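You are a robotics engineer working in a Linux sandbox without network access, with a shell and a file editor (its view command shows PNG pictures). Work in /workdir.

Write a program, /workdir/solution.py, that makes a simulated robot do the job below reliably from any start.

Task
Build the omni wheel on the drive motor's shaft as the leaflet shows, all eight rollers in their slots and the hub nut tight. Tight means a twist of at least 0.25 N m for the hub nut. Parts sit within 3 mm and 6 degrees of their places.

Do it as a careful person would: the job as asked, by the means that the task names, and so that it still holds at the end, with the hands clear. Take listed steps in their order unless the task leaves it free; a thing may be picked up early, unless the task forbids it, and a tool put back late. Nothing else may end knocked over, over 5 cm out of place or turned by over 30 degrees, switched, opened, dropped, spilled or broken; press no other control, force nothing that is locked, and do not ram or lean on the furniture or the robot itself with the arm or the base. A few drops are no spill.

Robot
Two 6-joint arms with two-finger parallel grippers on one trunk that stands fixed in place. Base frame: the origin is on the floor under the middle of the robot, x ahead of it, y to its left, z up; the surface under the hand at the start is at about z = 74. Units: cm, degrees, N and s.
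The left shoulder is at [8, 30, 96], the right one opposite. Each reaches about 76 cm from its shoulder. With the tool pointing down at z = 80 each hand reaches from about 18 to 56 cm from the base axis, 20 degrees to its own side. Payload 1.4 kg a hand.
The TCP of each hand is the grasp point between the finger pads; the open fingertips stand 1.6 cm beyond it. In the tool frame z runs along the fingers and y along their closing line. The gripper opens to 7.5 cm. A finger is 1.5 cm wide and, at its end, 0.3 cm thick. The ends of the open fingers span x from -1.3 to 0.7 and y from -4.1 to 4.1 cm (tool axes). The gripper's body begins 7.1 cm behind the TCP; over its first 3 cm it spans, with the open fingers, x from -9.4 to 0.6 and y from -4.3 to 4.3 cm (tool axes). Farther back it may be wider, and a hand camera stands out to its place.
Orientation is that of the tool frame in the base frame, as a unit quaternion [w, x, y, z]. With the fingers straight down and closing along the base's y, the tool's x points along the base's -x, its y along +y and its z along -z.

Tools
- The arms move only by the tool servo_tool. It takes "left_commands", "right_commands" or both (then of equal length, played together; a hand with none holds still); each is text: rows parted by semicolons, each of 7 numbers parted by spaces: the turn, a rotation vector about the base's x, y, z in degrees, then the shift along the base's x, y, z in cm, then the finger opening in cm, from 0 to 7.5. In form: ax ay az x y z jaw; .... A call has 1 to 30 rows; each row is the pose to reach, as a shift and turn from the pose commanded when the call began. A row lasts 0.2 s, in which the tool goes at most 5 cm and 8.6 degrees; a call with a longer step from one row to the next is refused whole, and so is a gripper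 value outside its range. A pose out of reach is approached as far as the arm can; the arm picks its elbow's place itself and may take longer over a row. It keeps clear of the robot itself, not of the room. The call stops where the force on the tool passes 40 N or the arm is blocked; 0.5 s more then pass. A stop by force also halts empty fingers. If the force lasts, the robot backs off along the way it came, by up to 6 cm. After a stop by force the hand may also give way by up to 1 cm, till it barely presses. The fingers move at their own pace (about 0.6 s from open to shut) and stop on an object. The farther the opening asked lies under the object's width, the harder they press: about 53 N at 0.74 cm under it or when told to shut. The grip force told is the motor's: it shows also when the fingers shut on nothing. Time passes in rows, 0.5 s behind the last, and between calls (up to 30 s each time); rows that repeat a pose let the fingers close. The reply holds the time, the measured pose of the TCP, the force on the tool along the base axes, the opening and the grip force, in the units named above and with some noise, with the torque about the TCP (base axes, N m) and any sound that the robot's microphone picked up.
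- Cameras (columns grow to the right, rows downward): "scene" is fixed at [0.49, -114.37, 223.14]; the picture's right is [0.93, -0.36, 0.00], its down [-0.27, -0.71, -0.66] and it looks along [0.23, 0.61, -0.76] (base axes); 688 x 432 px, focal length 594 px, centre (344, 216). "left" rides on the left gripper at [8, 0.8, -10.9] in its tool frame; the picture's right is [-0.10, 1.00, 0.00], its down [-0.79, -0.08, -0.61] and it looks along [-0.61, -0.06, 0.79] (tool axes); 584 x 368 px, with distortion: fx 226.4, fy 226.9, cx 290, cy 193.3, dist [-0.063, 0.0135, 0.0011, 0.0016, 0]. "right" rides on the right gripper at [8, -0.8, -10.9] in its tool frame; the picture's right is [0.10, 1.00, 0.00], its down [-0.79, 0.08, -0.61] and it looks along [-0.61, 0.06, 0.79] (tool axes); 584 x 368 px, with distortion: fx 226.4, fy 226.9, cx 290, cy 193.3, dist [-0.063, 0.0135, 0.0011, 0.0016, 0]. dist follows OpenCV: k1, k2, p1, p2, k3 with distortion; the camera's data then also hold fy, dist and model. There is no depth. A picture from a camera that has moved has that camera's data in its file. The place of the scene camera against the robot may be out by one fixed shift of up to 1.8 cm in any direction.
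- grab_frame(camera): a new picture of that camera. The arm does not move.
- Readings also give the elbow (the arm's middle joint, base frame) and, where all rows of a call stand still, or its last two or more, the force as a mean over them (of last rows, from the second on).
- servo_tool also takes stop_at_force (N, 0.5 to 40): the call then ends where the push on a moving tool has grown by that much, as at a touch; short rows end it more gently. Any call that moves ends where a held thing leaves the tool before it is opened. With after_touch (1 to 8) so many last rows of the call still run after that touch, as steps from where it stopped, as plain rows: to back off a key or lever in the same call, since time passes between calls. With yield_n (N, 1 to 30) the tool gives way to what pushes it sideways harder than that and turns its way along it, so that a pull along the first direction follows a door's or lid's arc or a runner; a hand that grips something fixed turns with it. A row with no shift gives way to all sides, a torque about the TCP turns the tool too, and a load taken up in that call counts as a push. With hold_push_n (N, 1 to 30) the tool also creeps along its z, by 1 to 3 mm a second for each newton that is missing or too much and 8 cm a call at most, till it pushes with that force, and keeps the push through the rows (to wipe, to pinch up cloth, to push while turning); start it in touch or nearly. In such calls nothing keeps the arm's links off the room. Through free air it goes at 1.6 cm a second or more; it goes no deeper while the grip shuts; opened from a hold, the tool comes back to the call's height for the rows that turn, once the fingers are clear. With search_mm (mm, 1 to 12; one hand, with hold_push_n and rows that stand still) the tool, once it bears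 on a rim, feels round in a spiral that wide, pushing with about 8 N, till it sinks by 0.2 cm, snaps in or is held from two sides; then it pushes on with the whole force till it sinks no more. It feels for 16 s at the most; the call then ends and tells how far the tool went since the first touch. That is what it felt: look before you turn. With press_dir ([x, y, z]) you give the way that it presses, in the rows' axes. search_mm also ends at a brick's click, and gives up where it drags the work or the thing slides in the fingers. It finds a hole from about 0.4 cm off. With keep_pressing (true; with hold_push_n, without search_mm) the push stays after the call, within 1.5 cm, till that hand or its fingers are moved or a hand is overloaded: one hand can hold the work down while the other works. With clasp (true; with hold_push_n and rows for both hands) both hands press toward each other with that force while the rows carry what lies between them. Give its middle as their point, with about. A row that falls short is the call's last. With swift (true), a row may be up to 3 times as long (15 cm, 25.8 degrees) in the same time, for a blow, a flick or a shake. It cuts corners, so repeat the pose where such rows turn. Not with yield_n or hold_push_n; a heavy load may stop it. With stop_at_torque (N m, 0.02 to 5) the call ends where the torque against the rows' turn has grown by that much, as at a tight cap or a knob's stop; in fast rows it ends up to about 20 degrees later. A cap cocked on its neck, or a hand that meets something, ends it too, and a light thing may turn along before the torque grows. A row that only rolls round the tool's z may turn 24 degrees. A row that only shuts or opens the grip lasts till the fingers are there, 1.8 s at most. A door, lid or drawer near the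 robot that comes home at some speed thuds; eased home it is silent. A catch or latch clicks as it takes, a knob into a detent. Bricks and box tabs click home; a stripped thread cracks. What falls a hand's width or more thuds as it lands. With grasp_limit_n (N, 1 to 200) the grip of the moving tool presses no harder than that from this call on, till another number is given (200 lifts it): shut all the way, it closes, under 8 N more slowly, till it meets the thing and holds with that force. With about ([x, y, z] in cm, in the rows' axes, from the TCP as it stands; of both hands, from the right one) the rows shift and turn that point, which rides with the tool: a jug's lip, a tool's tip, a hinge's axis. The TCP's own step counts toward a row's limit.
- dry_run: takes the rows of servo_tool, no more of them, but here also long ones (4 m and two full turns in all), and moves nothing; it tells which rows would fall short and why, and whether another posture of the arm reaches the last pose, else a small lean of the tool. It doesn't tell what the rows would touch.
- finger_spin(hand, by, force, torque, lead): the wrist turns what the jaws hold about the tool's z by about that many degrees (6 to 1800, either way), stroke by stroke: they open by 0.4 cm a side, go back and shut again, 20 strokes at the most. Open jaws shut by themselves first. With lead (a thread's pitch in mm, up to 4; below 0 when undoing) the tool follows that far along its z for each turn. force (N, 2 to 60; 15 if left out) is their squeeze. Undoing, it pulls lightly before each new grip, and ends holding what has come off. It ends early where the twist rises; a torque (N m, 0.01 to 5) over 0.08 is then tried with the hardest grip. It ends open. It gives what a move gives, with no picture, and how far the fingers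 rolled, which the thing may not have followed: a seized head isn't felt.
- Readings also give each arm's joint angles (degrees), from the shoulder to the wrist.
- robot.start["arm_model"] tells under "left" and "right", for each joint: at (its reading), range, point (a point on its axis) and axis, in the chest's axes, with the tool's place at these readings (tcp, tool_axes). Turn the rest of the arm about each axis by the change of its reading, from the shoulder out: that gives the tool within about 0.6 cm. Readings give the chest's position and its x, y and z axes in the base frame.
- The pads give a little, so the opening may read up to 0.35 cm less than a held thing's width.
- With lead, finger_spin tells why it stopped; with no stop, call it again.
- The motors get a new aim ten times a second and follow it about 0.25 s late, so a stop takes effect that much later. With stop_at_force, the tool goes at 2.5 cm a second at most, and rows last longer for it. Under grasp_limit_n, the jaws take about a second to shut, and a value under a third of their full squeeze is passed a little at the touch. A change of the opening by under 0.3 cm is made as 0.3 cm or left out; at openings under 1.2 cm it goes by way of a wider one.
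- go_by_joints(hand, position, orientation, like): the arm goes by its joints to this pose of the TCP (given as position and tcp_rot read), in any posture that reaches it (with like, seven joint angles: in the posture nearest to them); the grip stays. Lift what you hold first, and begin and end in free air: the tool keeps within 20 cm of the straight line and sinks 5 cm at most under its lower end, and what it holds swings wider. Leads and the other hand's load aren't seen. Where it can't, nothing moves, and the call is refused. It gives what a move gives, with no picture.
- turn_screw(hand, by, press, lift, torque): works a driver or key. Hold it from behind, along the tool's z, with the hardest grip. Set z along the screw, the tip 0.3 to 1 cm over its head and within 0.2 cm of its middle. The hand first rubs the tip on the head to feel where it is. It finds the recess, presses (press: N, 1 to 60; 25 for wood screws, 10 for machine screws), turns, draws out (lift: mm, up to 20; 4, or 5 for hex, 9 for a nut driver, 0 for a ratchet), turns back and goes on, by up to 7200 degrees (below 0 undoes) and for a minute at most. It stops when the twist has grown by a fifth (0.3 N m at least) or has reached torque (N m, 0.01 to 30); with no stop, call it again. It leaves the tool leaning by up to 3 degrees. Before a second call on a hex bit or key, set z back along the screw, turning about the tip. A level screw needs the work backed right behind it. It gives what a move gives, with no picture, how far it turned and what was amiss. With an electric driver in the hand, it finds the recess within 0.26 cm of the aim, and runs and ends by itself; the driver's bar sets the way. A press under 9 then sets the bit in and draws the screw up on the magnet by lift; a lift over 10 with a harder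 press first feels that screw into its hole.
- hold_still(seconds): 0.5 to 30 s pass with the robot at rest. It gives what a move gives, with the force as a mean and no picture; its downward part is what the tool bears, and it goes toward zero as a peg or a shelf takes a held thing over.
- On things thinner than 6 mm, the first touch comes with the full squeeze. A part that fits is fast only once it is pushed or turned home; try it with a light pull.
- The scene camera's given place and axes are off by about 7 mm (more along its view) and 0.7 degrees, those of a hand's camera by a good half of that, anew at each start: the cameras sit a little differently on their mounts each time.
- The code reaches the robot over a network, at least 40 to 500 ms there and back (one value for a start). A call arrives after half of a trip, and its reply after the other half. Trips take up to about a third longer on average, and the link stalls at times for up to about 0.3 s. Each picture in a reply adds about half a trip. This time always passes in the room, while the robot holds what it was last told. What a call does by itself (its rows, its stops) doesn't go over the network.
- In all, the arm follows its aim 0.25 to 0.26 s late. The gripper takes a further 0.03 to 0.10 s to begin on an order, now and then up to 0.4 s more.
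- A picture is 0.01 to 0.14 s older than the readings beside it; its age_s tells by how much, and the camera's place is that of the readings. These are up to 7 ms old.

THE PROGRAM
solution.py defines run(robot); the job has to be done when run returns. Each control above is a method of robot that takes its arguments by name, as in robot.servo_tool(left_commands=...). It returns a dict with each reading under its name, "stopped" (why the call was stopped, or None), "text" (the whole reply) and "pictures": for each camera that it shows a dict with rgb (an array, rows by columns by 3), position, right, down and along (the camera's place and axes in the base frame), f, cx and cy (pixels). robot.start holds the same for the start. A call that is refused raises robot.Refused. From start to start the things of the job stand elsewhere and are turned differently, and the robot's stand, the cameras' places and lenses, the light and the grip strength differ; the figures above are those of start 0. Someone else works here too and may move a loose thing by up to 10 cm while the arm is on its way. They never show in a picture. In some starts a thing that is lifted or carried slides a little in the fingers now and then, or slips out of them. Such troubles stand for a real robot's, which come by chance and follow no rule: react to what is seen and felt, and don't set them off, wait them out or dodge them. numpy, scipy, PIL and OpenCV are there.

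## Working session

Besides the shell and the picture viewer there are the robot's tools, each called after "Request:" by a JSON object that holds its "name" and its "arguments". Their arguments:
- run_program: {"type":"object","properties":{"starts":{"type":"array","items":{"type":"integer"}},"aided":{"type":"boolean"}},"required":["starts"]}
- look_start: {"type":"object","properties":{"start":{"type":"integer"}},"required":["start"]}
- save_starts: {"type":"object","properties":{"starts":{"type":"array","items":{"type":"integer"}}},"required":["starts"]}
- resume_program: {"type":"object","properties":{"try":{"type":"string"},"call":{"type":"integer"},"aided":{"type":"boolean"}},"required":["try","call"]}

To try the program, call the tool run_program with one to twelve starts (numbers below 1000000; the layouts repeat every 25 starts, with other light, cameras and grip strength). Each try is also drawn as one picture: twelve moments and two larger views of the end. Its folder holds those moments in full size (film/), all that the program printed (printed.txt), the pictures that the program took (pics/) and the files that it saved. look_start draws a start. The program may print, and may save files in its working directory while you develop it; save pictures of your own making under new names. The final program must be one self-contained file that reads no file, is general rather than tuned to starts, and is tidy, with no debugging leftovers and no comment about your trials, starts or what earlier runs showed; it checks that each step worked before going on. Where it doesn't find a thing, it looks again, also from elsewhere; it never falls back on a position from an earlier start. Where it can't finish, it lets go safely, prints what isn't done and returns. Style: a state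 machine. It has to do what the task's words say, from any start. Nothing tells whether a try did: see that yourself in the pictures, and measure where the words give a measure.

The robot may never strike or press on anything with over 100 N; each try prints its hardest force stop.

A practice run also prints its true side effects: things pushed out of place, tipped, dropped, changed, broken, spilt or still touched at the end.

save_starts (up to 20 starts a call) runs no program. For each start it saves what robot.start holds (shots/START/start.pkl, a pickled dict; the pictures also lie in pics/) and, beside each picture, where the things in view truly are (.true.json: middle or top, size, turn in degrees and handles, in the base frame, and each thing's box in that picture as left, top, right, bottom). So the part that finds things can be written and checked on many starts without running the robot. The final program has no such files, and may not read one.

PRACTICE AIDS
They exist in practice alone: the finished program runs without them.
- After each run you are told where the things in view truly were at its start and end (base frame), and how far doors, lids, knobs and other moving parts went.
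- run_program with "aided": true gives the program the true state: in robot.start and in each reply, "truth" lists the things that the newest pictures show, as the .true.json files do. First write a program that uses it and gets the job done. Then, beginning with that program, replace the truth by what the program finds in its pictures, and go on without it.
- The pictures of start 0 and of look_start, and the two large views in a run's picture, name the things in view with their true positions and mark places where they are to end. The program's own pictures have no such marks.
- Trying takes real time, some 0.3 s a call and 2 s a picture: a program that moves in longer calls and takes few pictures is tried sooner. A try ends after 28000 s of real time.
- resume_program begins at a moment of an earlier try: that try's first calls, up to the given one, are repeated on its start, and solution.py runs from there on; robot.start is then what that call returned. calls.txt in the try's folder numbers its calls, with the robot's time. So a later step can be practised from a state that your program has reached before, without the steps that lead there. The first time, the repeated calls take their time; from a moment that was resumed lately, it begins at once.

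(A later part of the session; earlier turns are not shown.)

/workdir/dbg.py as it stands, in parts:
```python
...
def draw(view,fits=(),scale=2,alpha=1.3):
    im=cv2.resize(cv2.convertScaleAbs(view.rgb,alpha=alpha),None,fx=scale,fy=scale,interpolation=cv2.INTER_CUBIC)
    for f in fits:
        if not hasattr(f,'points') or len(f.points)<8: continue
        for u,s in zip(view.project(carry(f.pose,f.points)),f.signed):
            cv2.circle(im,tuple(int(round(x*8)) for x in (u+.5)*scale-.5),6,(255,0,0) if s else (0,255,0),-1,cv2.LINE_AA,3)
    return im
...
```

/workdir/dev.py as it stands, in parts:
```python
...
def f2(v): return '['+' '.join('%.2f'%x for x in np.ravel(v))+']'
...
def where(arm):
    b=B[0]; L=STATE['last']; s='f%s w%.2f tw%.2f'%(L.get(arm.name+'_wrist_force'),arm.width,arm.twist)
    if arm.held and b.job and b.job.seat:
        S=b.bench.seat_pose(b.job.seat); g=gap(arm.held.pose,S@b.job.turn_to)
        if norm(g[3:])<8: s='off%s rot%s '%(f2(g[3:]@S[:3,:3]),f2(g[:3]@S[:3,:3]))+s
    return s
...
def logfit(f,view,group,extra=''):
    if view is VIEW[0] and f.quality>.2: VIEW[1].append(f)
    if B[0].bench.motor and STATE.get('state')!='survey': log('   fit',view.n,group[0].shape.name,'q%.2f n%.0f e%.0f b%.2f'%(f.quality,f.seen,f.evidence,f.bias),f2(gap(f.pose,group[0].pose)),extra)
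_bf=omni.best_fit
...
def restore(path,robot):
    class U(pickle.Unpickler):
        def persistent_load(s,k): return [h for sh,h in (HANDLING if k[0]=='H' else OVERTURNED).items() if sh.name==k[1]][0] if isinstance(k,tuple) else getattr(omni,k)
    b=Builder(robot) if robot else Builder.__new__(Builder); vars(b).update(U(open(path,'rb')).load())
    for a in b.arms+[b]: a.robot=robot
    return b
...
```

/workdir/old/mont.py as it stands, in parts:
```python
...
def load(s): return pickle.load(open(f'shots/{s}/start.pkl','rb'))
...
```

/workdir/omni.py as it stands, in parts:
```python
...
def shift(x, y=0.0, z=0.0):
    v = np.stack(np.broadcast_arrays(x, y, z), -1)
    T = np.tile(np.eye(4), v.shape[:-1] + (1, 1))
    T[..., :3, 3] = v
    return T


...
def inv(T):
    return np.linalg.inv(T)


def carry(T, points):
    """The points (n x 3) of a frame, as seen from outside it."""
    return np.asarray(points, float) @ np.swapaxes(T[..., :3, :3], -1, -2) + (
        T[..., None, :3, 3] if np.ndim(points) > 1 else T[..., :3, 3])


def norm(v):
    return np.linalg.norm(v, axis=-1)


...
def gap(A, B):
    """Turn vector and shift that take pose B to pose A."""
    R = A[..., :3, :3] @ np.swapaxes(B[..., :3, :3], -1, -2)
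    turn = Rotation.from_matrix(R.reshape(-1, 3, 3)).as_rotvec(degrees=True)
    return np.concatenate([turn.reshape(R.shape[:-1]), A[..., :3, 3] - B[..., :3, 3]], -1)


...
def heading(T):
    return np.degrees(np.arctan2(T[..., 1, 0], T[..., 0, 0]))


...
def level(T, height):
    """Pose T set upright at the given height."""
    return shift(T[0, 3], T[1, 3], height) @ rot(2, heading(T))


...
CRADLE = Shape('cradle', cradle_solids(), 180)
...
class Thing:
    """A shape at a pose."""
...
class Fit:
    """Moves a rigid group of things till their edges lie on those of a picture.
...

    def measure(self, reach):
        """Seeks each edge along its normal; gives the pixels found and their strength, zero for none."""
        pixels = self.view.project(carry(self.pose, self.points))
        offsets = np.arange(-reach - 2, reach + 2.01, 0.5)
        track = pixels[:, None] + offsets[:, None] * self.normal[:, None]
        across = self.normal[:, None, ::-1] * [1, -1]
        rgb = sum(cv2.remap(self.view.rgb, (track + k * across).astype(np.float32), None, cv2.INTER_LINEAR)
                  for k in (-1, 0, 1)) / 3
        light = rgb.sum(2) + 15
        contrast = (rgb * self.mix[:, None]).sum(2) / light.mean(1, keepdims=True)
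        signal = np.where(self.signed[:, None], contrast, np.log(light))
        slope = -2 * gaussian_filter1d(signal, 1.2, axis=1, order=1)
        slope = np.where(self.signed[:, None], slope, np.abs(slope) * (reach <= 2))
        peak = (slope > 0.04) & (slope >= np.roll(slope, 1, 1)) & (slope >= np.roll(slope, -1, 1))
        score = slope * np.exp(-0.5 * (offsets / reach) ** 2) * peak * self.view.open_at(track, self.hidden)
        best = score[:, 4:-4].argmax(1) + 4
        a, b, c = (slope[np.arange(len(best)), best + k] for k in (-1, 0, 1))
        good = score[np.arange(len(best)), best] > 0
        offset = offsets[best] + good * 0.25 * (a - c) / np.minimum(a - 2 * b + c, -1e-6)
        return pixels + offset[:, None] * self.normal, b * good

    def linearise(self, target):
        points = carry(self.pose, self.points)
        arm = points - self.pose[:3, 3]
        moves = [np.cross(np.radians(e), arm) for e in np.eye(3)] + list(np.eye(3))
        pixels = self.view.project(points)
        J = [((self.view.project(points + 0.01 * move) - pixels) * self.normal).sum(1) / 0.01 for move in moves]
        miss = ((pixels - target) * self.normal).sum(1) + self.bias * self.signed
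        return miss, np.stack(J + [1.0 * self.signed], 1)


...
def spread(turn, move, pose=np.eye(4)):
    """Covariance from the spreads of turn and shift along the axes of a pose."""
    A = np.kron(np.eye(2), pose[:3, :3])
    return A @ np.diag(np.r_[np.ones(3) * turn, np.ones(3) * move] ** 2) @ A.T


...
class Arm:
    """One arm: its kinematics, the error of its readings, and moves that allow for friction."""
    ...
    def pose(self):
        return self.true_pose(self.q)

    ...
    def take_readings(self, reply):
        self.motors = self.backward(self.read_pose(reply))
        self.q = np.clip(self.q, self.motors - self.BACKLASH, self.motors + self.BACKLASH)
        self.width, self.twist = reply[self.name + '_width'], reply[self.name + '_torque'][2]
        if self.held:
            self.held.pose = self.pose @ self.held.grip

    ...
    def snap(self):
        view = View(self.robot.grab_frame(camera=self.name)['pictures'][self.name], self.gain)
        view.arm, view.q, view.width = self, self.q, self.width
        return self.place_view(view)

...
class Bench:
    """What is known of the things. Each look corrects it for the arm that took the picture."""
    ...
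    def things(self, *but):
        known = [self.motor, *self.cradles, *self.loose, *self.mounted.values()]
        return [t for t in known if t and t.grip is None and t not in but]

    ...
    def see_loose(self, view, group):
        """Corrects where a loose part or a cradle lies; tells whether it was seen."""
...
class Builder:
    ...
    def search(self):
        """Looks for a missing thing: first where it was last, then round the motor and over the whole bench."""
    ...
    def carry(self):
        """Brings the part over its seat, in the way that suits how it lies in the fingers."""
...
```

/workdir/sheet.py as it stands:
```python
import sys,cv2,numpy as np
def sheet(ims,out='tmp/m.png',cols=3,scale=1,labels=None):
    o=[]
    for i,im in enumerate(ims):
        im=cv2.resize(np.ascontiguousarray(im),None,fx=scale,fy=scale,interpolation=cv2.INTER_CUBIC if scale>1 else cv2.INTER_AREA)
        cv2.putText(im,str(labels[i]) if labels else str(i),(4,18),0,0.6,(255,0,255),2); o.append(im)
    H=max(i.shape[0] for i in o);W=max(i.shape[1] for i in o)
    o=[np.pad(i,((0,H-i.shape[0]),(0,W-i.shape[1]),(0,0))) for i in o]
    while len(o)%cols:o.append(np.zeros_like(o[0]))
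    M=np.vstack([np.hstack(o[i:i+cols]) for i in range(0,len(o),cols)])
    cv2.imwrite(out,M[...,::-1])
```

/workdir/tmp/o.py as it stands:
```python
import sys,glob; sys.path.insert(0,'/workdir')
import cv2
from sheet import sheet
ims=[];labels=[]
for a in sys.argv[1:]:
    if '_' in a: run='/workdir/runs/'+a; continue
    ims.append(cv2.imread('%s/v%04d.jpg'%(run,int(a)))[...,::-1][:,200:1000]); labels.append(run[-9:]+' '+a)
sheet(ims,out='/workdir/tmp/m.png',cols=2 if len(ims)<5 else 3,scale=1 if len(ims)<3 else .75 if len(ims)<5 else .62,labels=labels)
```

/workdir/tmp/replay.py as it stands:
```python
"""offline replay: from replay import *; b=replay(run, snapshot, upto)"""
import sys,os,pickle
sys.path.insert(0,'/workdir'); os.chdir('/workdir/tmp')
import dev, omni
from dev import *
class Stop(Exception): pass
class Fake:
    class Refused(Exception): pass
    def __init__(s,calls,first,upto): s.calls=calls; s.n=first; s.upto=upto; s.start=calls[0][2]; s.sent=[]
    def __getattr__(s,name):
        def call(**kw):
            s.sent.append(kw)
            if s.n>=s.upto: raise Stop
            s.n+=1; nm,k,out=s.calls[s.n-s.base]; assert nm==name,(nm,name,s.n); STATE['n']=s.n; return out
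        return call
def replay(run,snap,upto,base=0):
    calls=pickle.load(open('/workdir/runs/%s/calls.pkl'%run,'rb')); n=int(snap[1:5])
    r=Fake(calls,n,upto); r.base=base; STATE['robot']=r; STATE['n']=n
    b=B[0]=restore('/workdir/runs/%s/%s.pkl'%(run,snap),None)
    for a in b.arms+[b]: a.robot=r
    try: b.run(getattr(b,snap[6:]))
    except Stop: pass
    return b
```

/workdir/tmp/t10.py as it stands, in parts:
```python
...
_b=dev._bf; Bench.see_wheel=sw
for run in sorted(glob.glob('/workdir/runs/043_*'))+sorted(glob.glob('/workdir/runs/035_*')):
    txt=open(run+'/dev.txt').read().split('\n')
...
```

```bash
cd /workdir && awk '/@25[0-9] /{f=1} f' runs/043_start111/dev.txt | cut -c1-140 | grep -v "^   fit.*q0\.[0-3]" | head -190
```

```text
CARRY @257 t=482
   sweep 258 off[-0.25 -0.13 3.71] rot[-0.14 0.09 -0.19] f[-2.8, -1.7, -0.1] w2.45 tw0.01
   fit 259 roller q0.96 n28 e22 b-0.13 [0.02 0.04 -0.14 0.00 0.00 0.00] 
   fit 259 slotted half q0.88 n370 e211 b0.07 [-0.33 0.16 -0.08 0.02 -0.28 -0.04] 
   => seen off[-0.27 0.12 3.71] rot[0.21 -0.04 -0.23] f[-2.8, -1.7, -0.1] w2.45 tw0.01
SEAT @259 t=487
   glide 260 off[0.09 0.36 2.53] rot[0.70 5.57 0.09] f[-0.5, 0.6, 0.6] w2.45 tw-0.03
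   fit 261 roller q0.96 n26 e21 b-0.15 [-0.01 -0.07 -0.01 0.00 0.00 -0.00] 
   fit 261 slotted half q0.84 n365 e196 b0.06 [-0.20 -0.01 -0.03 0.26 0.16 0.02] 
   => seen off[-0.16 0.20 2.48] rot[0.89 5.51 0.12] f[-0.5, 0.6, 0.6] w2.45 tw-0.03
   glide 262 off[-0.25 0.12 2.05] rot[0.50 6.53 0.33] f[0.3, 0.5, 0.6] w2.45 tw-0.08
   trim 262 off[-0.25 0.12 2.05] rot[0.50 6.53 0.33] f[0.3, 0.5, 0.6] w2.45 tw-0.08
   fit 263 roller q1.00 n24 e21 b-0.17 [-0.00 -0.01 -0.08 0.03 0.00 -0.02] 
   fit 263 slotted half q0.84 n338 e189 b0.06 [0.20 -0.04 -0.01 0.39 0.25 0.16] 
   => seen off[-0.61 -0.11 1.88] rot[0.31 6.55 0.25] f[0.3, 0.5, 0.6] w2.45 tw-0.08
** SETBACK 263 the right arm cannot reach there
RECOVER @263 t=491
   relax 264 off[-0.82 -0.25 1.44] rot[-0.06 7.17 0.22] f[-0.9, 0.0, -0.1] w2.45 tw-0.01
   glide 265 off[-2.93 -1.48 3.11] rot[-0.41 8.02 0.30] f[-0.9, -0.2, -0.8] w2.45 tw-0.02
PUT_DOWN @265 t=495
   fit 266 roller q0.92 n25 e20 b-0.10 [-0.01 0.13 0.08 -0.00 0.00 -0.00] 
   sweep 267 f[-0.5, -1.1, 0.6] w2.45 tw-0.01
    !! stopped 268 stopped in row 11 (right hand): the force on the tool changed by as much as was asked; the commanded pose now lies on the
   bear 268 f[-1.1, 0.0, 3.0] w2.45 tw0.02
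   relax 269 f[0.1, -0.8, -0.3] w2.45 tw0.00
   let_go 270 f[-0.2, -0.9, 0.1] w3.65 tw0.00
   glide 271 f[0.1, 0.3, -1.0] w3.65 tw0.01
   fit 272 roller q0.97 n43 e31 b0.43 [-0.27 0.16 0.10 0.91 -0.05 0.30] 
CHOOSE @272 t=508
 job right roller [48.90 -18.65 75.99] -> roller 5 cost 0.2 lean 20 roll 0
FETCH @272 t=508
   sweep 273 f[-0.3, -0.5, 0.1] w3.65 tw-0.06
   fit 274 cradle q0.91 n182 e223 b-0.03 [-0.10 -0.13 0.40 0.11 0.17 -0.04] 
   glide 275 f[0.1, -0.1, 0.6] w3.65 tw0.00
   fit 276 cradle q0.93 n189 e242 b-0.15 [0.02 0.27 -0.41 -0.11 -0.23 0.03] 
   glide 277 f[-1.0, -0.1, 1.0] w3.65 tw-0.01
   trim 277 f[-1.0, -0.1, 1.0] w3.65 tw-0.01
   shut 278 f[0.5, 0.0, 0.6] w2.42 tw-0.02
   glide 279 f[-0.5, -0.4, -0.5] w2.42 tw0.02
   fit 280 roller q1.00 n28 e22 b-0.11 [-1.25 0.02 0.04 0.01 -0.06 -0.01] 
CARRY @280 t=523
   sweep 281 off[-0.29 -0.09 5.00] rot[1.10 1.25 0.71] f[1.5, 1.2, 0.5] w2.42 tw-0.02
   fit 282 roller q0.92 n26 e17 b-0.20 [0.41 0.24 -0.15 -0.09 -0.01 -0.04] 
   fit 282 slotted half q0.92 n403 e255 b0.03 [0.20 -0.20 -2.42 -0.45 -0.95 -0.21] 
   => seen off[-1.00 0.26 5.19] rot[0.62 1.43 2.98] f[1.5, 1.2, 0.5] w2.42 tw-0.02
SEAT @282 t=528
   glide 283 off[0.18 0.08 2.04] rot[0.45 -6.46 -0.12] f[-2.8, -3.4, -0.5] w2.42 tw0.01
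   fit 284 roller q0.96 n26 e20 b-0.21 [-0.16 -0.01 0.07 0.00 -0.03 0.02] 
   fit 284 slotted half q0.85 n375 e212 b0.02 [-0.08 -0.28 0.32 -0.13 0.43 0.06] 
   => seen off[0.62 0.23 2.02] rot[0.17 -6.54 -0.37] f[-2.8, -3.4, -0.5] w2.42 tw0.01
   glide 285 off[0.19 0.08 2.11] rot[0.35 -6.36 -0.14] f[-1.5, -1.9, -0.2] w2.42 tw0.04
   trim 285 off[0.19 0.08 2.11] rot[0.35 -6.36 -0.14] f[-1.5, -1.9, -0.2] w2.42 tw0.04
   fit 286 roller q1.00 n25 e21 b-0.24 [-0.19 -0.01 0.01 -0.00 -0.04 0.03] 
   fit 286 slotted half q0.87 n390 e236 b0.00 [0.04 0.04 0.08 -0.01 -0.00 -0.01] 
   => seen off[0.22 0.08 2.15] rot[0.40 -6.59 -0.21] f[-1.5, -1.9, -0.2] w2.42 tw0.04
   dip 287 off[0.39 -0.00 1.35] rot[0.09 -7.58 -0.24] f[-2.5, -3.0, 1.4] w2.42 tw0.00
   bear 288 off[0.15 -0.23 0.12] rot[-0.47 -3.97 0.02] f[3.2, 2.0, 0.4] w2.42 tw-0.04
   ENTER True
   bear 289 off[0.25 -0.20 -0.05] rot[-0.68 -0.64 -0.11] f[1.7, 1.3, 2.1] w2.42 tw-0.01
   fit 290 roller q0.70 n15 e9 b-0.03 [-0.42 0.07 -0.39 -0.01 -0.02 -0.00] 
   fit 290 slotted half q0.88 n345 e217 b0.12 [-0.03 -0.28 -0.26 -0.18 -0.23 -0.07] 
   => seen off[0.07 -0.03 0.04] rot[-1.02 -1.03 -0.25] f[1.7, 1.3, 2.1] w2.42 tw-0.01
   PRESS True
RELEASE @290 t=541
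   relax 291 f[-0.4, -0.7, 0.6] w2.42 tw0.04
   let_go 292 f[-0.1, -0.6, -0.8] w3.12 tw0.00
   glide 293 f[-0.4, -1.0, -0.6] w3.12 tw-0.01
   fit 294 slotted half q0.87 n425 e244 b0.06 [0.15 0.24 0.14 0.09 0.16 0.10] 
   fit 294 roller q0.85 n32 e17 b0.00 [-0.68 0.01 -0.17 0.00 0.01 0.02] 
   seated roller 5 True [-0.01 0.00 0.02]
CHOOSE @294 t=546
 job left roller [32.47 -0.39 75.58] -> roller 7 cost 0.2 lean 20 roll 0
FETCH @294 t=546
   sweep 295 f[1.2, -0.7, 0.3] w3.12 tw-0.02
   sweep 297 f[-0.6, 0.9, -0.1] w3.62 tw0.02
   fit 298 roller q1.00 n38 e28 b0.16 [0.12 -0.07 -0.08 0.05 -0.28 -0.20] 
   glide 299 f[0.4, 0.2, 0.6] w3.62 tw0.01
   fit 300 roller q0.97 n44 e30 b0.11 [0.03 -0.02 -0.29 -0.19 -0.09 0.03] 
   glide 301 f[1.0, 1.2, 6.1] w3.60 tw0.06
   trim 301 f[1.0, 1.2, 6.1] w3.60 tw0.06
   shut 302 f[0.5, 1.0, 5.0] w2.42 tw0.03
   glide 303 f[0.1, 0.7, -1.2] w2.42 tw-0.01
   fit 304 roller q1.00 n27 e22 b-0.10 [-0.65 0.29 -0.34 -0.02 -0.04 0.04] 
CARRY @304 t=569
   sweep 305 off[-0.19 -0.27 3.05] rot[-0.72 0.43 -0.96] f[3.4, -2.3, 0.4] w2.42 tw-0.02
   fit 306 roller q0.96 n26 e20 b-0.10 [0.17 0.71 0.01 -0.10 0.06 0.00] 
   fit 306 slotted half q0.86 n410 e237 b0.05 [-0.97 -0.19 -0.43 -0.01 0.15 -0.10] 
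   => seen off[-0.21 -0.42 3.05] rot[0.39 1.36 -0.49] f[3.4, -2.3, 0.4] w2.42 tw-0.02
SEAT @306 t=575
   glide 307 off[0.00 -0.16 2.08] rot[-1.23 6.05 -0.02] f[-3.0, 2.0, -0.3] w2.42 tw0.01
   fit 308 roller q1.00 n23 e20 b-0.11 [0.02 0.07 -0.13 -0.01 0.00 0.01] 
   fit 308 slotted half q0.84 n395 e227 b0.10 [-0.36 -0.18 -0.14 0.33 -0.14 -0.15] 
   => seen off[-0.31 -0.04 2.20] rot[-0.85 6.31 0.02] f[-3.0, 2.0, -0.3] w2.42 tw0.01
   trim 313 off[-0.30 -0.01 1.36] rot[-0.50 7.08 0.05] f[1.9, -2.8, 2.4] w2.42 tw0.01
   fit 314 roller q0.86 n22 e18 b-0.18 [0.01 -0.07 -0.06 -0.02 -0.01 0.02] 
   fit 314 slotted half q0.85 n377 e224 b0.10 [0.94 -0.32 1.37 0.00 0.01 0.19] 
   => seen off[-0.46 0.02 1.29] rot[-1.33 7.35 -1.44] f[1.9, -2.8, 2.4] w2.42 tw0.01
** SETBACK 314 the left arm cannot reach there
RECOVER @314 t=584
   relax 315 off[-0.40 -0.02 1.24] rot[-1.43 7.23 -1.45] f[1.8, -2.4, 2.5] w2.42 tw-0.02
   glide 316 off[-1.95 1.10 3.32] rot[-1.59 7.00 -1.46] f[2.9, -1.9, 0.0] w2.42 tw0.00
PUT_DOWN @316 t=587
   fit 317 roller q0.94 n16 e16 b-0.21 [0.01 -0.09 -0.02 0.05 -0.00 -0.04] 
   sweep 318 f[0.3, -0.4, 1.0] w2.42 tw0.04
    !! stopped 319 stopped in row 10 (left hand): the force on the tool changed by as much as was asked; the commanded pose now lies on the 
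   bear 319 f[-0.3, 1.2, 3.2] w2.42 tw-0.03
   relax 320 f[-0.2, 0.1, 0.2] w2.42 tw-0.01
   let_go 321 f[-0.5, -0.2, 0.0] w3.62 tw-0.01
   glide 322 f[-0.1, 0.0, -0.8] w3.62 tw0.02
   fit 323 roller q0.99 n41 e26 b0.34 [0.04 0.02 -0.11 0.13 -0.42 0.25] 
CHOOSE @323 t=600
 job left roller [31.67 0.27 75.53] -> roller 7 cost 2.4 lean 20 roll 0
FETCH @323 t=600
   sweep 324 f[-1.0, 0.4, 0.7] w3.62 tw0.00
   fit 325 roller q0.99 n38 e29 b0.22 [-0.12 -0.07 -0.32 -0.07 0.21 -0.15] 
   glide 326 f[-0.3, -0.2, 0.5] w3.62 tw0.03
   fit 327 roller q0.97 n45 e28 b0.24 [0.25 0.14 -0.02 0.00 0.07 0.01] 
   glide 328 f[-0.9, 1.2, 5.6] w3.62 tw-0.04
   trim 329 f[-0.5, 2.1, 4.0] w3.62 tw0.01
   shut 330 f[-1.7, 0.9, 6.1] w2.42 tw0.03
   glide 331 f[-0.2, 0.1, -1.0] w2.42 tw0.03
   fit 332 roller q0.97 n28 e22 b0.07 [-0.17 -0.13 -0.09 -0.05 0.08 0.05] 
CARRY @332 t=613
   sweep 333 off[-0.28 -0.38 3.20] rot[-0.39 0.32 -1.06] f[3.3, -2.6, 0.0] w2.42 tw-0.01
   fit 334 roller q0.92 n24 e18 b-0.08 [0.16 -0.05 -0.07 -0.08 0.06 0.00] 
   fit 334 slotted half q0.85 n421 e242 b0.06 [-0.70 0.45 -0.25 -0.42 0.02 -0.02] 
   => seen off[0.05 -0.39 3.15] rot[0.47 -0.17 -0.87] f[3.3, -2.6, 0.0] w2.42 tw-0.01
SEAT @334 t=618
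   glide 335 off[0.09 -0.27 1.67] rot[-0.41 -7.15 -0.42] f[1.8, -2.7, -0.6] w2.42 tw0.00
   fit 336 roller q0.96 n26 e20 b0.01 [0.02 0.52 -0.03 -0.05 0.01 0.01] 
   fit 336 slotted half q0.80 n389 e220 b0.09 [-0.03 -0.15 0.83 -0.02 0.26 -0.01] 
   => seen off[-0.03 -0.52 1.68] rot[-0.40 -6.47 -1.28] f[1.8, -2.7, -0.6] w2.42 tw0.00
   glide 337 off[0.16 -0.13 1.72] rot[-0.32 -7.20 -0.13] f[2.0, -1.3, 0.3] w2.42 tw-0.05
   trim 341 off[0.40 -0.07 1.97] rot[-0.58 -7.63 0.32] f[-0.7, 1.6, -1.2] w2.42 tw-0.04
   fit 342 roller q1.00 n25 e18 b-0.17 [-0.04 -0.29 0.16 -0.07 0.00 0.03] 
   fit 342 slotted half q0.80 n394 e219 b0.07 [-0.01 -0.12 0.08 0.06 -0.02 0.03] 
   => seen off[0.27 -0.05 1.97] rot[-0.61 -7.79 0.40] f[-0.7, 1.6, -1.2] w2.42 tw-0.04
   dip 343 off[0.09 0.10 0.98] rot[0.10 -6.93 0.36] f[-3.2, 2.6, 0.7] w2.42 tw-0.03
   bear 344 off[-0.38 0.03 -0.04] rot[-0.11 -3.16 -0.13] f[-1.4, 1.6, 0.8] w2.42 tw-0.01
   ENTER True
   bear 345 off[-0.18 0.02 -0.43] rot[0.01 0.30 -0.01] f[-1.8, 1.9, 1.5] w2.42 tw-0.02
   fit 346 roller q0.69 n10 e6 b-0.01 [0.01 0.32 -0.05 -0.01 -0.01 -0.00] 
   fit 346 slotted half q0.80 n344 e192 b0.10 [0.62 -0.21 -0.77 -0.06 0.00 -0.31] 
   => seen off[-0.05 0.02 -0.05] rot[-0.62 0.51 0.75] f[-1.8, 1.9, 1.5] w2.42 tw-0.02
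   PRESS True
RELEASE @346 t=637
   relax 347 f[1.0, -0.9, 2.4] w2.42 tw0.01
   let_go 348 f[0.2, -0.5, 0.4] w3.12 tw0.01
   glide 349 f[-0.5, 0.3, -1.0] w3.12 tw0.02
   fit 350 slotted half q0.82 n443 e245 b0.12 [-0.60 0.24 -0.42 0.14 -0.06 0.30] 
   fit 350 roller q0.85 n29 e12 b0.07 [0.00 -0.05 -0.10 -0.01 0.03 -0.03] 
   seated roller 7 True [-0.01 0.03 -0.03]
CHOOSE @350 t=642
INSPECT @350 t=642
   sweep 351 f[-2.0, 1.3, 0.0] w3.12 tw0.00
   fit 352 slotted half q0.76 n500 e261 b0.06 [0.35 0.20 -0.47 0.23 -0.39 -0.14] 
   fit 352 slotted half q0.77 n258 e169 b-0.04 [-0.45 0.04 -0.17 -0.01 -0.01 0.06] x2
   seated half True [-0.01 -0.01 0.06]
   fit 352 roller q0.95 n21 e12 b0.15 [0.39 -0.40 -0.09 -0.01 0.06 0.04] 
   seated roller 8 True [0.04 0.05 0.04]
   fit 352 roller q0.86 n26 e13 b0.10 [-0.10 0.00 0.14 0.01 0.04 -0.04] 
   seated roller 1 True [0.04 -0.01 -0.04]
   fit 352 roller q0.76 n37 e12 b0.17 [-0.17 0.17 -1.04 -0.03 0.02 0.11] x2
   seated roller 4 True [0.00 -0.03 0.11]
   fit 352 roller q0.90 n31 e17 b0.04 [-0.66 -0.63 -0.80 -0.02 -0.02 0.04] 
   seated roller 2 True [0.00 0.03 0.04]
   fit 352 roller q0.84 n41 e20 b0.02 [0.02 1.27 0.24 -0.05 -0.00 0.08] x2
   seated roller 3 True [0.05 0.01 0.08]
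   fit 352 roller q0.89 n32 e21 b-0.04 [-0.55 -0.51 -0.42 0.04 0.03 0.08] 
   seated roller 6 True [0.01 0.05 0.08]
   fit 352 roller q0.81 n44 e24 b0.16 [-0.31 0.01 0.50 -0.02 0.05 -0.03] 
   seated roller 5 True [-0.05 -0.02 -0.03]
   fit 352 roller q0.94 n22 e13 b0.01 [-0.01 -0.05 -0.54 0.01 0.05 0.03] 
   seated roller 7 True [0.01 0.05 0.03]
CHOOSE @352 t=646
 job right cover [61.18 -6.51 74.00] -> cover cost 0.8 lean 30 roll 0
FETCH @352 t=646
   sweep 353 f[0.3, 0.5, 0.4] w3.12 tw0.04
   sweep 354 f[0.0, 0.6, -0.1] w6.62 tw0.00
   fit 355 cover q0.89 n294 e232 b0.07 [-0.45 2.10 -0.32 0.25 -0.40 -0.88] 
** SETBACK 355 the right arm cannot reach there
RECOVER @355 t=658
   relax 356 f[1.7, 1.2, -1.6] w6.62 tw0.01
   glide 357 f[-3.5, -1.2, -0.4] w6.62 tw-0.04
CHOOSE @357 t=662
 job right cover [61.44 -6.91 73.12] -> cover cost 9.2 lean 35 roll 0
FETCH @357 t=662
   sweep 358 f[-3.3, -1.0, 0.1] w6.62 tw-0.02
** SETBACK 359 the cover is not where it was
RECOVER @359 t=665
```

```bash
cd /workdir && awk '/RECOVER @359/{f=1} f' runs/043_start111/dev.txt | cut -c1-140 | head -60; head -14 runs/043_start111/dev.txt | cut -c1-200; cd tmp && python3 o.py 043_start100 111 113 123 043_start108 268 274 043_start111 359
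```

```text
RECOVER @359 t=665
   relax 360 f[-2.8, -0.1, 0.2] w6.62 tw-0.01
   glide 361 f[-0.8, 0.5, -1.0] w6.62 tw-0.04
CHOOSE @361 t=668
SEARCH @361 t=668
   sweep 362 f[-0.3, 0.7, -0.7] w6.62 tw0.01
   fit 363 cover q0.94 n191 e149 b0.22 [0.36 -1.18 0.35 0.32 0.58 0.69] x2
   sweep 364 f[0.0, 0.5, -0.1] w6.62 tw-0.04
   fit 365 cover q0.89 n244 e186 b-0.10 [0.40 -0.06 0.14 0.26 0.04 0.27] 
   fit 365 cover q0.89 n242 e184 b-0.10 [0.07 0.19 0.03 -0.01 -0.00 0.01] x2
   fit 365 cover q0.73 n243 e129 b-0.06 [-54.22 -171.44 -0.18 0.01 -0.01 0.79] x2
CHOOSE @365 t=674
 job right cover [62.00 -6.29 74.08] -> cover cost 6.0 lean 40 roll 0
FETCH @365 t=674
   sweep 366 f[-2.8, -2.1, -0.3] w6.62 tw-0.02
   fit 367 cover q0.08 n268 e-147 b-0.04 [-0.10 -0.94 4.76 1.34 0.12 0.00] x5
** SETBACK 367 the cover is not where it was
RECOVER @367 t=677
   relax 368 f[-2.5, -0.5, 0.5] w6.62 tw-0.02
   glide 369 f[-0.5, 0.6, -1.3] w6.62 tw0.00
CHOOSE @369 t=680
SEARCH @369 t=680
   sweep 370 f[3.4, 1.5, 0.3] w6.62 tw0.01
   fit 371 cover q0.96 n173 e136 b0.19 [-0.41 -0.37 -0.07 -0.11 0.04 -0.24] x2
   sweep 372 f[-0.7, -1.0, 0.6] w6.62 tw-0.01
   fit 373 cover q0.91 n238 e183 b0.09 [0.18 0.35 0.20 -0.19 -0.16 0.01] 
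   fit 373 cover q0.92 n237 e187 b0.14 [-0.00 0.29 -0.01 -0.01 0.00 0.01] x2
   fit 373 cover q0.78 n240 e133 b0.18 [-53.75 -171.42 0.64 0.00 -0.00 0.80] x2
CHOOSE @373 t=686
 job right cover [61.69 -6.41 73.86] -> cover cost 7.9 lean 40 roll 0
FETCH @373 t=686
   sweep 374 f[-3.0, -1.2, 0.1] w6.62 tw0.02
   fit 375 cover q0.96 n312 e267 b0.23 [0.22 -0.08 -0.34 -0.62 -0.28 -0.18] 
   glide 376 f[0.7, 0.5, 1.0] w6.62 tw0.00
   fit 377 cover q0.95 n315 e272 b0.30 [-0.22 0.15 0.08 -0.17 0.03 -0.03] 
   glide 378 f[1.2, -0.2, -0.1] w6.62 tw0.04
   trim 380 f[-1.2, -0.8, 0.7] w6.62 tw0.05
   shut 381 f[-2.7, -0.6, 2.1] w5.09 tw0.02
   glide 382 f[-0.2, 0.5, -1.6] w5.09 tw0.02
   fit 383 cover q0.93 n249 e179 b0.31 [0.19 -0.61 -0.31 0.11 0.06 0.03] 
CARRY @383 t=700
   sweep 384 off[-0.21 -0.08 4.83] rot[-0.60 1.18 0.95] f[1.0, 1.4, 0.1] w5.09 tw0.04
   fit 385 cover q0.85 n238 e122 b0.55 [-0.18 0.44 0.10 -0.08 -0.05 -0.06] 
   fit 385 slotted half q0.86 n317 e186 b0.05 [0.35 0.69 0.19 -0.20 -0.20 0.07] 
   => seen off[-0.16 0.12 4.71] rot[-1.13 0.93 0.85] f[1.0, 1.4, 0.1] w5.09 tw0.04
SEAT @385 t=704
   glide 386 off[-0.27 -0.48 1.96] rot[3.93 -3.09 0.61] f[2.3, 1.5, -1.5] w5.09 tw0.00
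   fit 387 cover q0.93 n239 e177 b0.60 [0.01 -0.00 -0.08 -0.01 -0.01 0.00] 
   fit 387 slotted half q0.85 n188 e96 b0.11 [0.20 -0.33 0.40 -0.21 0.27 -0.01] 
   => seen off[-0.05 -0.75 1.98] rot[3.73 -2.78 0.11] f[2.3, 1.5, -1.5] w5.09 tw0.00
   glide 388 off[-0.29 -0.50 1.85] rot[3.49 -3.42 0.19] f[2.7, 1.4, -0.3] w5.09 tw0.06
   trim 391 off[-0.27 -0.14 2.27] rot[3.77 -3.89 0.32] f[0.9, 0.4, -0.9] w5.09 tw0.00
   fit 392 cover q0.91 n244 e171 b0.59 [-0.01 -0.03 -0.00 -0.00 -0.00 -0.00] 
   fit 392 slotted half q0.80 n198 e79 b0.08 [0.18 0.04 0.11 0.02 0.10 0.09] 
   => seen off[-0.30 -0.24 2.18] rot[3.58 -3.97 0.21] f[0.9, 0.4, -0.9] w5.09 tw0.00
   dip 393 off[-0.37 -0.29 1.58] rot[3.13 -3.54 0.09] f[-2.2, -2.1, 2.0] w5.09 tw0.00
   bear 394 off[0.02 -0.06 0.20] rot[1.39 -1.86 0.46] f[-2.2, 0.4, 1.0] w5.09 tw-0.01
   ENTER True
   bear 395 off[-0.08 -0.03 -0.13] rot[-0.11 -0.01 0.48] f[-2.8, -1.8, 6.4] w5.09 tw0.10
   fit 396 cover q0.79 n198 e118 b0.60 [-0.64 0.56 -0.07 0.01 -0.00 0.00] 
SURVEY @0 t=0
  motor [49.73 6.28 74.00] 1.3
  cradle [42.00 -18.28 74.00] 88.8
  cradle [48.81 39.73 74.00] 96.5
  slotted half [34.56 19.01 74.00] 32.4
  cover [61.18 -6.51 74.00] 72.3
  hub nut [45.58 -30.55 74.00] 10.3
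 err [1.89 1.10 0.23 3.57 -0.43 -1.66 1.12 0.31 0.62 0.01 0.11 -0.14] [0.62 0.02 -0.75]
 err [1.03 2.06 -0.39 -5.87 0.74 -1.17 -1.12 -0.31 1.10 0.07 0.16 -0.57] [-0.11 0.34 -0.24]
CHOOSE @40 t=74
 job left slotted half [34.56 19.01 74.00] -> half cost 0.0 lean 15 roll 0
FETCH @40 t=74
   sweep 41 f[0.0, 0.2, 0.4] w4.20 tw0.00
   fit 42 slotted half q0.89 n286 e261 b-0.05 [-0.20 0.48 -0.11 -0.28 -0.04 0.25] 
```

View /workdir/tmp/m.png

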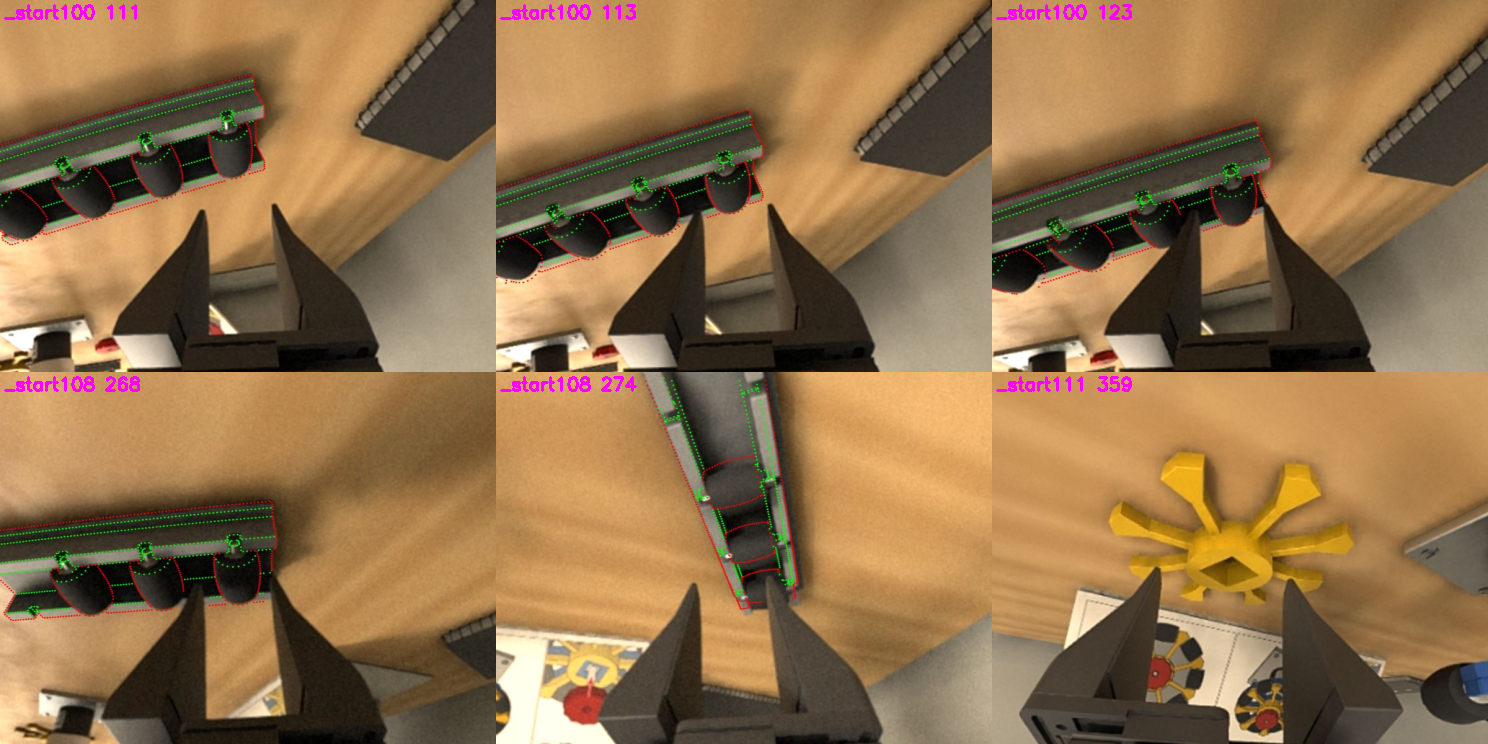

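```bash
cd /workdir/tmp && cat ../dbg.py | head -40; cat > t11.py <<'E'
from replay import *
from sheet import sheet
import omni
views=[]
_sl=Bench.see_loose
def sl(self,view,group):
    views.append((view,[Thing(t.shape,t.pose) for t in group],self.things(*group))); return _sl(self,view,group)
Bench.see_loose=sl
b=replay('043_start100','s0108_choose',114)
ims=[];labels=[]
for view,group,others in views:
    first=group[0]; prior=level(first.pose,first.table_height)
    for name,sig in (('tight',spread([0.5,0.5,6],[0.6,0.6,0.2])),('loose',spread([3,3,6],[0.6,0.6,1.0]))):
        fits=[Fit(view,group,others,shift(x,y,z)@prior,sig) for x in(-.6,0,.6) for y in(-.6,0,.6) for z in ((0,) if name=='tight' else (-1,0,1))]
        fits.sort(key=lambda f:-f.evidence)
        for f in fits[:3]: print(view.n,name,'q%.2f n%.0f e%.0f b%.2f'%(f.quality,f.seen,f.evidence,f.bias),f2(gap(f.pose,prior)))
        ims.append(draw(view,[fits[0]])[100:500,200:700]); labels.append('%d %s'%(view.n,name))
sheet(ims,out='/workdir/tmp/m.png',cols=2,scale=1.5,labels=labels)
E
python3 t11.py
```

```text
from omni import *
import omni,pickle,json,time
from sheet import sheet
np.set_printoptions(precision=2,suppress=True,linewidth=200)
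def draw(view,fits=(),scale=2,alpha=1.3):
    im=cv2.resize(cv2.convertScaleAbs(view.rgb,alpha=alpha),None,fx=scale,fy=scale,interpolation=cv2.INTER_CUBIC)
    for f in fits:
        if not hasattr(f,'points') or len(f.points)<8: continue
        for u,s in zip(view.project(carry(f.pose,f.points)),f.signed):
            cv2.circle(im,tuple(int(round(x*8)) for x in (u+.5)*scale-.5),6,(255,0,0) if s else (0,255,0),-1,cv2.LINE_AA,3)
    return im
def truth(s):
    tr={}
    for c in('scene','left','right'):
        for t in json.load(open(f'/workdir/shots/{s%25}/pics/000_{c}.true.json'))['things']: tr[(t['name'],round(t['centre'][0]),round(t['centre'][1]))]=t
    return list(tr.values())
class Replay:
    """feeds logged replies back"""
        s.C=pickle.load(open(path,'rb')); s.start=s.C[0][2]; s.n=0; s.Refused=RuntimeError
    def __getattr__(s,name):
        def call(**kw):
            s.n+=1
            while s.C[s.n][0]!=name: s.n+=1
            return s.C[s.n][2]
        return call
def logged_views(path,upto=41):
    """survey views of a run, calibrated"""
    C=pickle.load(open(path,'rb'))
    class R: start=C[0][2]
    b=Builder(R); views=[]; last=None
    for n,(name,kw,out) in enumerate(C[:upto+1]):
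        if name=='servo_tool': last=out
        if name=='grab_frame':
            a=b.arms[kw['camera']=='right']; a.take_readings(last)
            class G:
                def grab_frame(camera): return out
            a.robot=G; views.append(a.snap()); views[-1].n=n
            if len(views) in(4,8): a.calibrate_camera(views[-4:])
    return b,views
@113 Setback: the cradle is not where it was
111 tight q0.69 n263 e104 b-1.19 [-1.69 -0.42 0.24 -0.02 0.58 -0.20]
111 tight q0.69 n263 e104 b-1.18 [-1.68 -0.40 0.23 -0.02 0.58 -0.20]
111 tight q0.69 n263 e103 b-1.19 [-1.66 -0.43 0.25 -0.01 0.58 -0.20]
111 loose q0.62 n261 e115 b-0.35 [-3.03 0.12 -0.47 -0.17 0.03 -0.66]
111 loose q0.69 n268 e108 b-0.99 [-2.59 -0.33 -0.05 -0.05 0.40 -0.32]
111 loose q0.64 n257 e107 b-0.14 [-2.36 -1.31 0.68 0.36 0.12 -0.83]
113 tight q0.55 n251 e47 b-1.08 [-0.81 -0.01 0.41 0.01 -0.21 -0.22]
113 tight q0.56 n251 e44 b-1.09 [-0.83 -0.02 0.38 0.01 -0.21 -0.22]
113 tight q0.54 n251 e42 b-1.11 [-0.79 0.01 0.38 0.01 -0.22 -0.22]
113 loose q0.64 n254 e103 b-0.37 [-0.98 1.23 -2.33 0.02 -0.29 -0.39]
113 loose q0.61 n242 e91 b-0.37 [-2.98 -1.41 -0.02 0.57 -1.04 -0.98]
113 loose q0.47 n254 e79 b-0.12 [8.29 2.82 0.37 -0.26 0.15 -0.01]
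```

View /workdir/tmp/m.png

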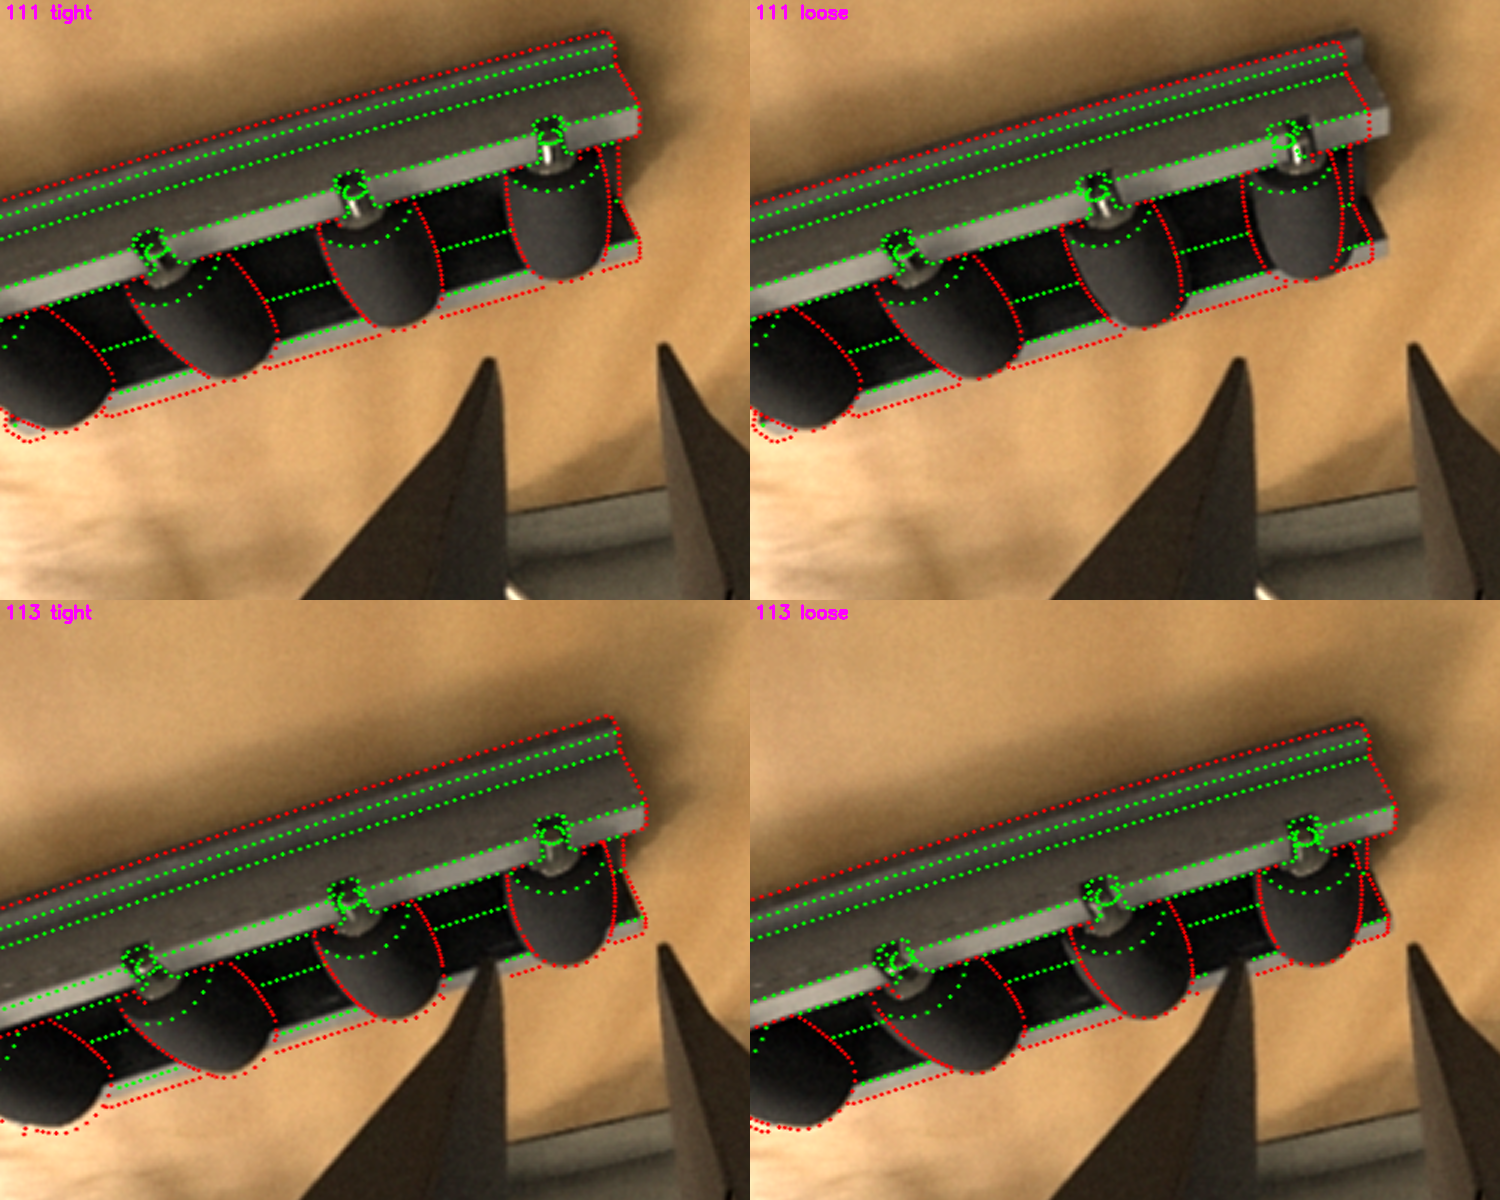

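```bash
cd /workdir/tmp && cat > collect.py <<'E'
"""views at see_loose in fetch, from logged runs"""
from replay import *
import glob,re
def views_of_run(run):
    calls=pickle.load(open('/workdir/runs/%s/calls.pkl'%run,'rb'))
    txt=open('/workdir/runs/%s/dev.txt'%run).read()
    out=[]
    for m in re.finditer(r'CHOOSE @(\d+) t=\d+\n job (\w+) ([a-z ]+) \[([^\]]*)\].*\nFETCH',txt):
        n=int(m[1]); b=restore('/workdir/runs/%s/s%04d_choose.pkl'%(run,n),None)
        arm=b.arms[m[2]=='right']; p=np.array(m[4].split(),float)
        part=min(b.bench.loose,key=lambda t:norm(t.place-p)); group=b.bench.group(part)
        end=n+int(re.search(r'(CARRY|RECOVER|PUT_DOWN|TIP_OVER) @(\d+)',txt[m.end():])[2])-n
        views=[]
        for k in range(n+1,end+1):
            name,kw,o=calls[k]
            if name=='servo_tool' and arm.name+'_commands' in kw: arm.take_readings(o)
            if name=='grab_frame' and len(views)<2:
                class G:
                    def grab_frame(camera): return o
                arm.robot=G; v=Arm.snap(arm); v.n=k; views.append(v)
        out.append((b,part,group,views))
    return out
E
cat > t12.py <<'E'
from collect import *
dev.flush=lambda:None
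import omni
_m=Fit.measure
src=open('/workdir/omni.py').read()
variant=sys.argv[1]
if variant=='either':
    i=src.index('    def measure'); j=src.index('    def linearise')
    code=src[i:j].replace("slope = np.where(self.signed[:, None], slope, np.abs(slope) * (reach <= 2))","slope = np.where(self.signed[:, None], slope, np.abs(slope) * (reach <= 2)); slope=np.where((self.mix.any(1)&(np.ptp(self.mix,axis=1)<1e-6))[:,None]&(reach<=3),np.abs(slope),slope)")
    ns=dict(vars(omni)); exec('class X:\n'+code,ns); Fit.measure=ns['X'].measure
res=[]
last=[None]
_bf=dev._bf
def bf(*a,**k):
    last[0]=_bf(*a,**k); return last[0]
omni.best_fit=bf
for run in sorted(glob.glob('/workdir/runs/043_*')):
    for b,part,group,views in views_of_run(os.path.basename(run)):
        if group[0].shape is not CRADLE: continue
        for v in views:
            b.bench.see_loose(v,group); f=last[0]
            res.append((int(run[-3:]),v.n,f.quality,f.seen,f.evidence,f.bias,*carry(f.pose@inv(group[0].pose),part.place),heading(f.pose)))
np.save('t12_%s.npy'%variant,res)
E
(python3 t12.py base & python3 t12.py either; wait) 2>&1 | tail; python3 -c "
import numpy as np
np.set_printoptions(precision=2,suppress=True,linewidth=200)
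a=np.load('t12_base.npy');b=np.load('t12_either.npy')
print(len(a)); print(np.percentile(a[:,2:6],[1,5,25,50,95],axis=0)); print(np.percentile(b[:,2:6],[1,5,25,50,95],axis=0))
d=b[:,6:]-a[:,6:]; print(np.percentile(abs(d),[50,90,99,100],axis=0))
for k in np.argsort(a[:,2])[:16]: print(a[k,:6],b[k,2:6],d[k])
"
```

```text
  File "/workdir/tmp/collect.py", line 20, in views_of_run
    arm.robot=G; v=Arm.snap(arm); v.n=k; views.append(v)
                   ~~~~~~~~^^^^^
  File "/workdir/dev.py", line 33, in g
    r=f(self,*a,**k); after(self,r,*a,**k); return r
                      ~~~~~^^^^^^^^^^^^^^^
  File "/workdir/dev.py", line 44, in snapped
    T=STATE['truth']; b=B[0]; bench=b.bench
                                    ^^^^^^^
AttributeError: 'NoneType' object has no attribute 'bench'Traceback (most recent call last):
  File "<string>", line 4, in <module>
    a=np.load('t12_base.npy');b=np.load('t12_either.npy')
    fid = stack.enter_context(open(os.fspath(file), "rb"))
                              ~~~~^^^^^^^^^^^^^^^^^^^^^^^
FileNotFoundError: [Errno 2] No such file or directory: 't12_base.npy'
```

```bash
cd /workdir/tmp && sed -i "s/arm=b.arms\[m\[2\]=='right'\];/B[0]=b; arm=b.arms[m[2]=='right'];/" collect.py && (python3 t12.py base & python3 t12.py either; wait) 2>&1 | tail; cat > cmp.py <<'E'
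import numpy as np,sys
np.set_printoptions(precision=2,suppress=True,linewidth=200)
a=np.load('t12_base.npy');b=np.load('t12_%s.npy'%sys.argv[1])
print(len(a)); print(np.percentile(a[:,2:6],[1,5,25,50,95],axis=0)); print(np.percentile(b[:,2:6],[1,5,25,50,95],axis=0))
d=b[:,6:]-a[:,6:]; print(np.percentile(abs(d),[50,90,99,100],axis=0))
for k in np.argsort(a[:,2])[:16]: print(a[k,:6],b[k,2:6],d[k])
E
python3 cmp.py either
```

```text
              ~~~~~~~~~~~~~~~~~~~~~~~~~~~~~~~~~~~~~~~~~~~~~~~~~~~~~~~~~~~~~~~~~~~~^^^
TypeError: 'NoneType' object is not subscriptable
Traceback (most recent call last):
  File "/workdir/tmp/t12.py", line 18, in <module>
    for b,part,group,views in views_of_run(os.path.basename(run)):
                              ~~~~~~~~~~~~^^^^^^^^^^^^^^^^^^^^^^^
  File "/workdir/tmp/collect.py", line 12, in views_of_run
    end=n+int(re.search(r'(CARRY|RECOVER|PUT_DOWN|TIP_OVER) @(\d+)',txt[m.end():])[2])-n
              ~~~~~~~~~~~~~~~~~~~~~~~~~~~~~~~~~~~~~~~~~~~~~~~~~~~~~~~~~~~~~~~~~~~~^^^
TypeError: 'NoneType' object is not subscriptableTraceback (most recent call last):
  File "/workdir/tmp/cmp.py", line 3, in <module>
    a=np.load('t12_base.npy');b=np.load('t12_%s.npy'%sys.argv[1])
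    fid = stack.enter_context(open(os.fspath(file), "rb"))
                              ~~~~^^^^^^^^^^^^^^^^^^^^^^^
FileNotFoundError: [Errno 2] No such file or directory: 't12_base.npy'
```

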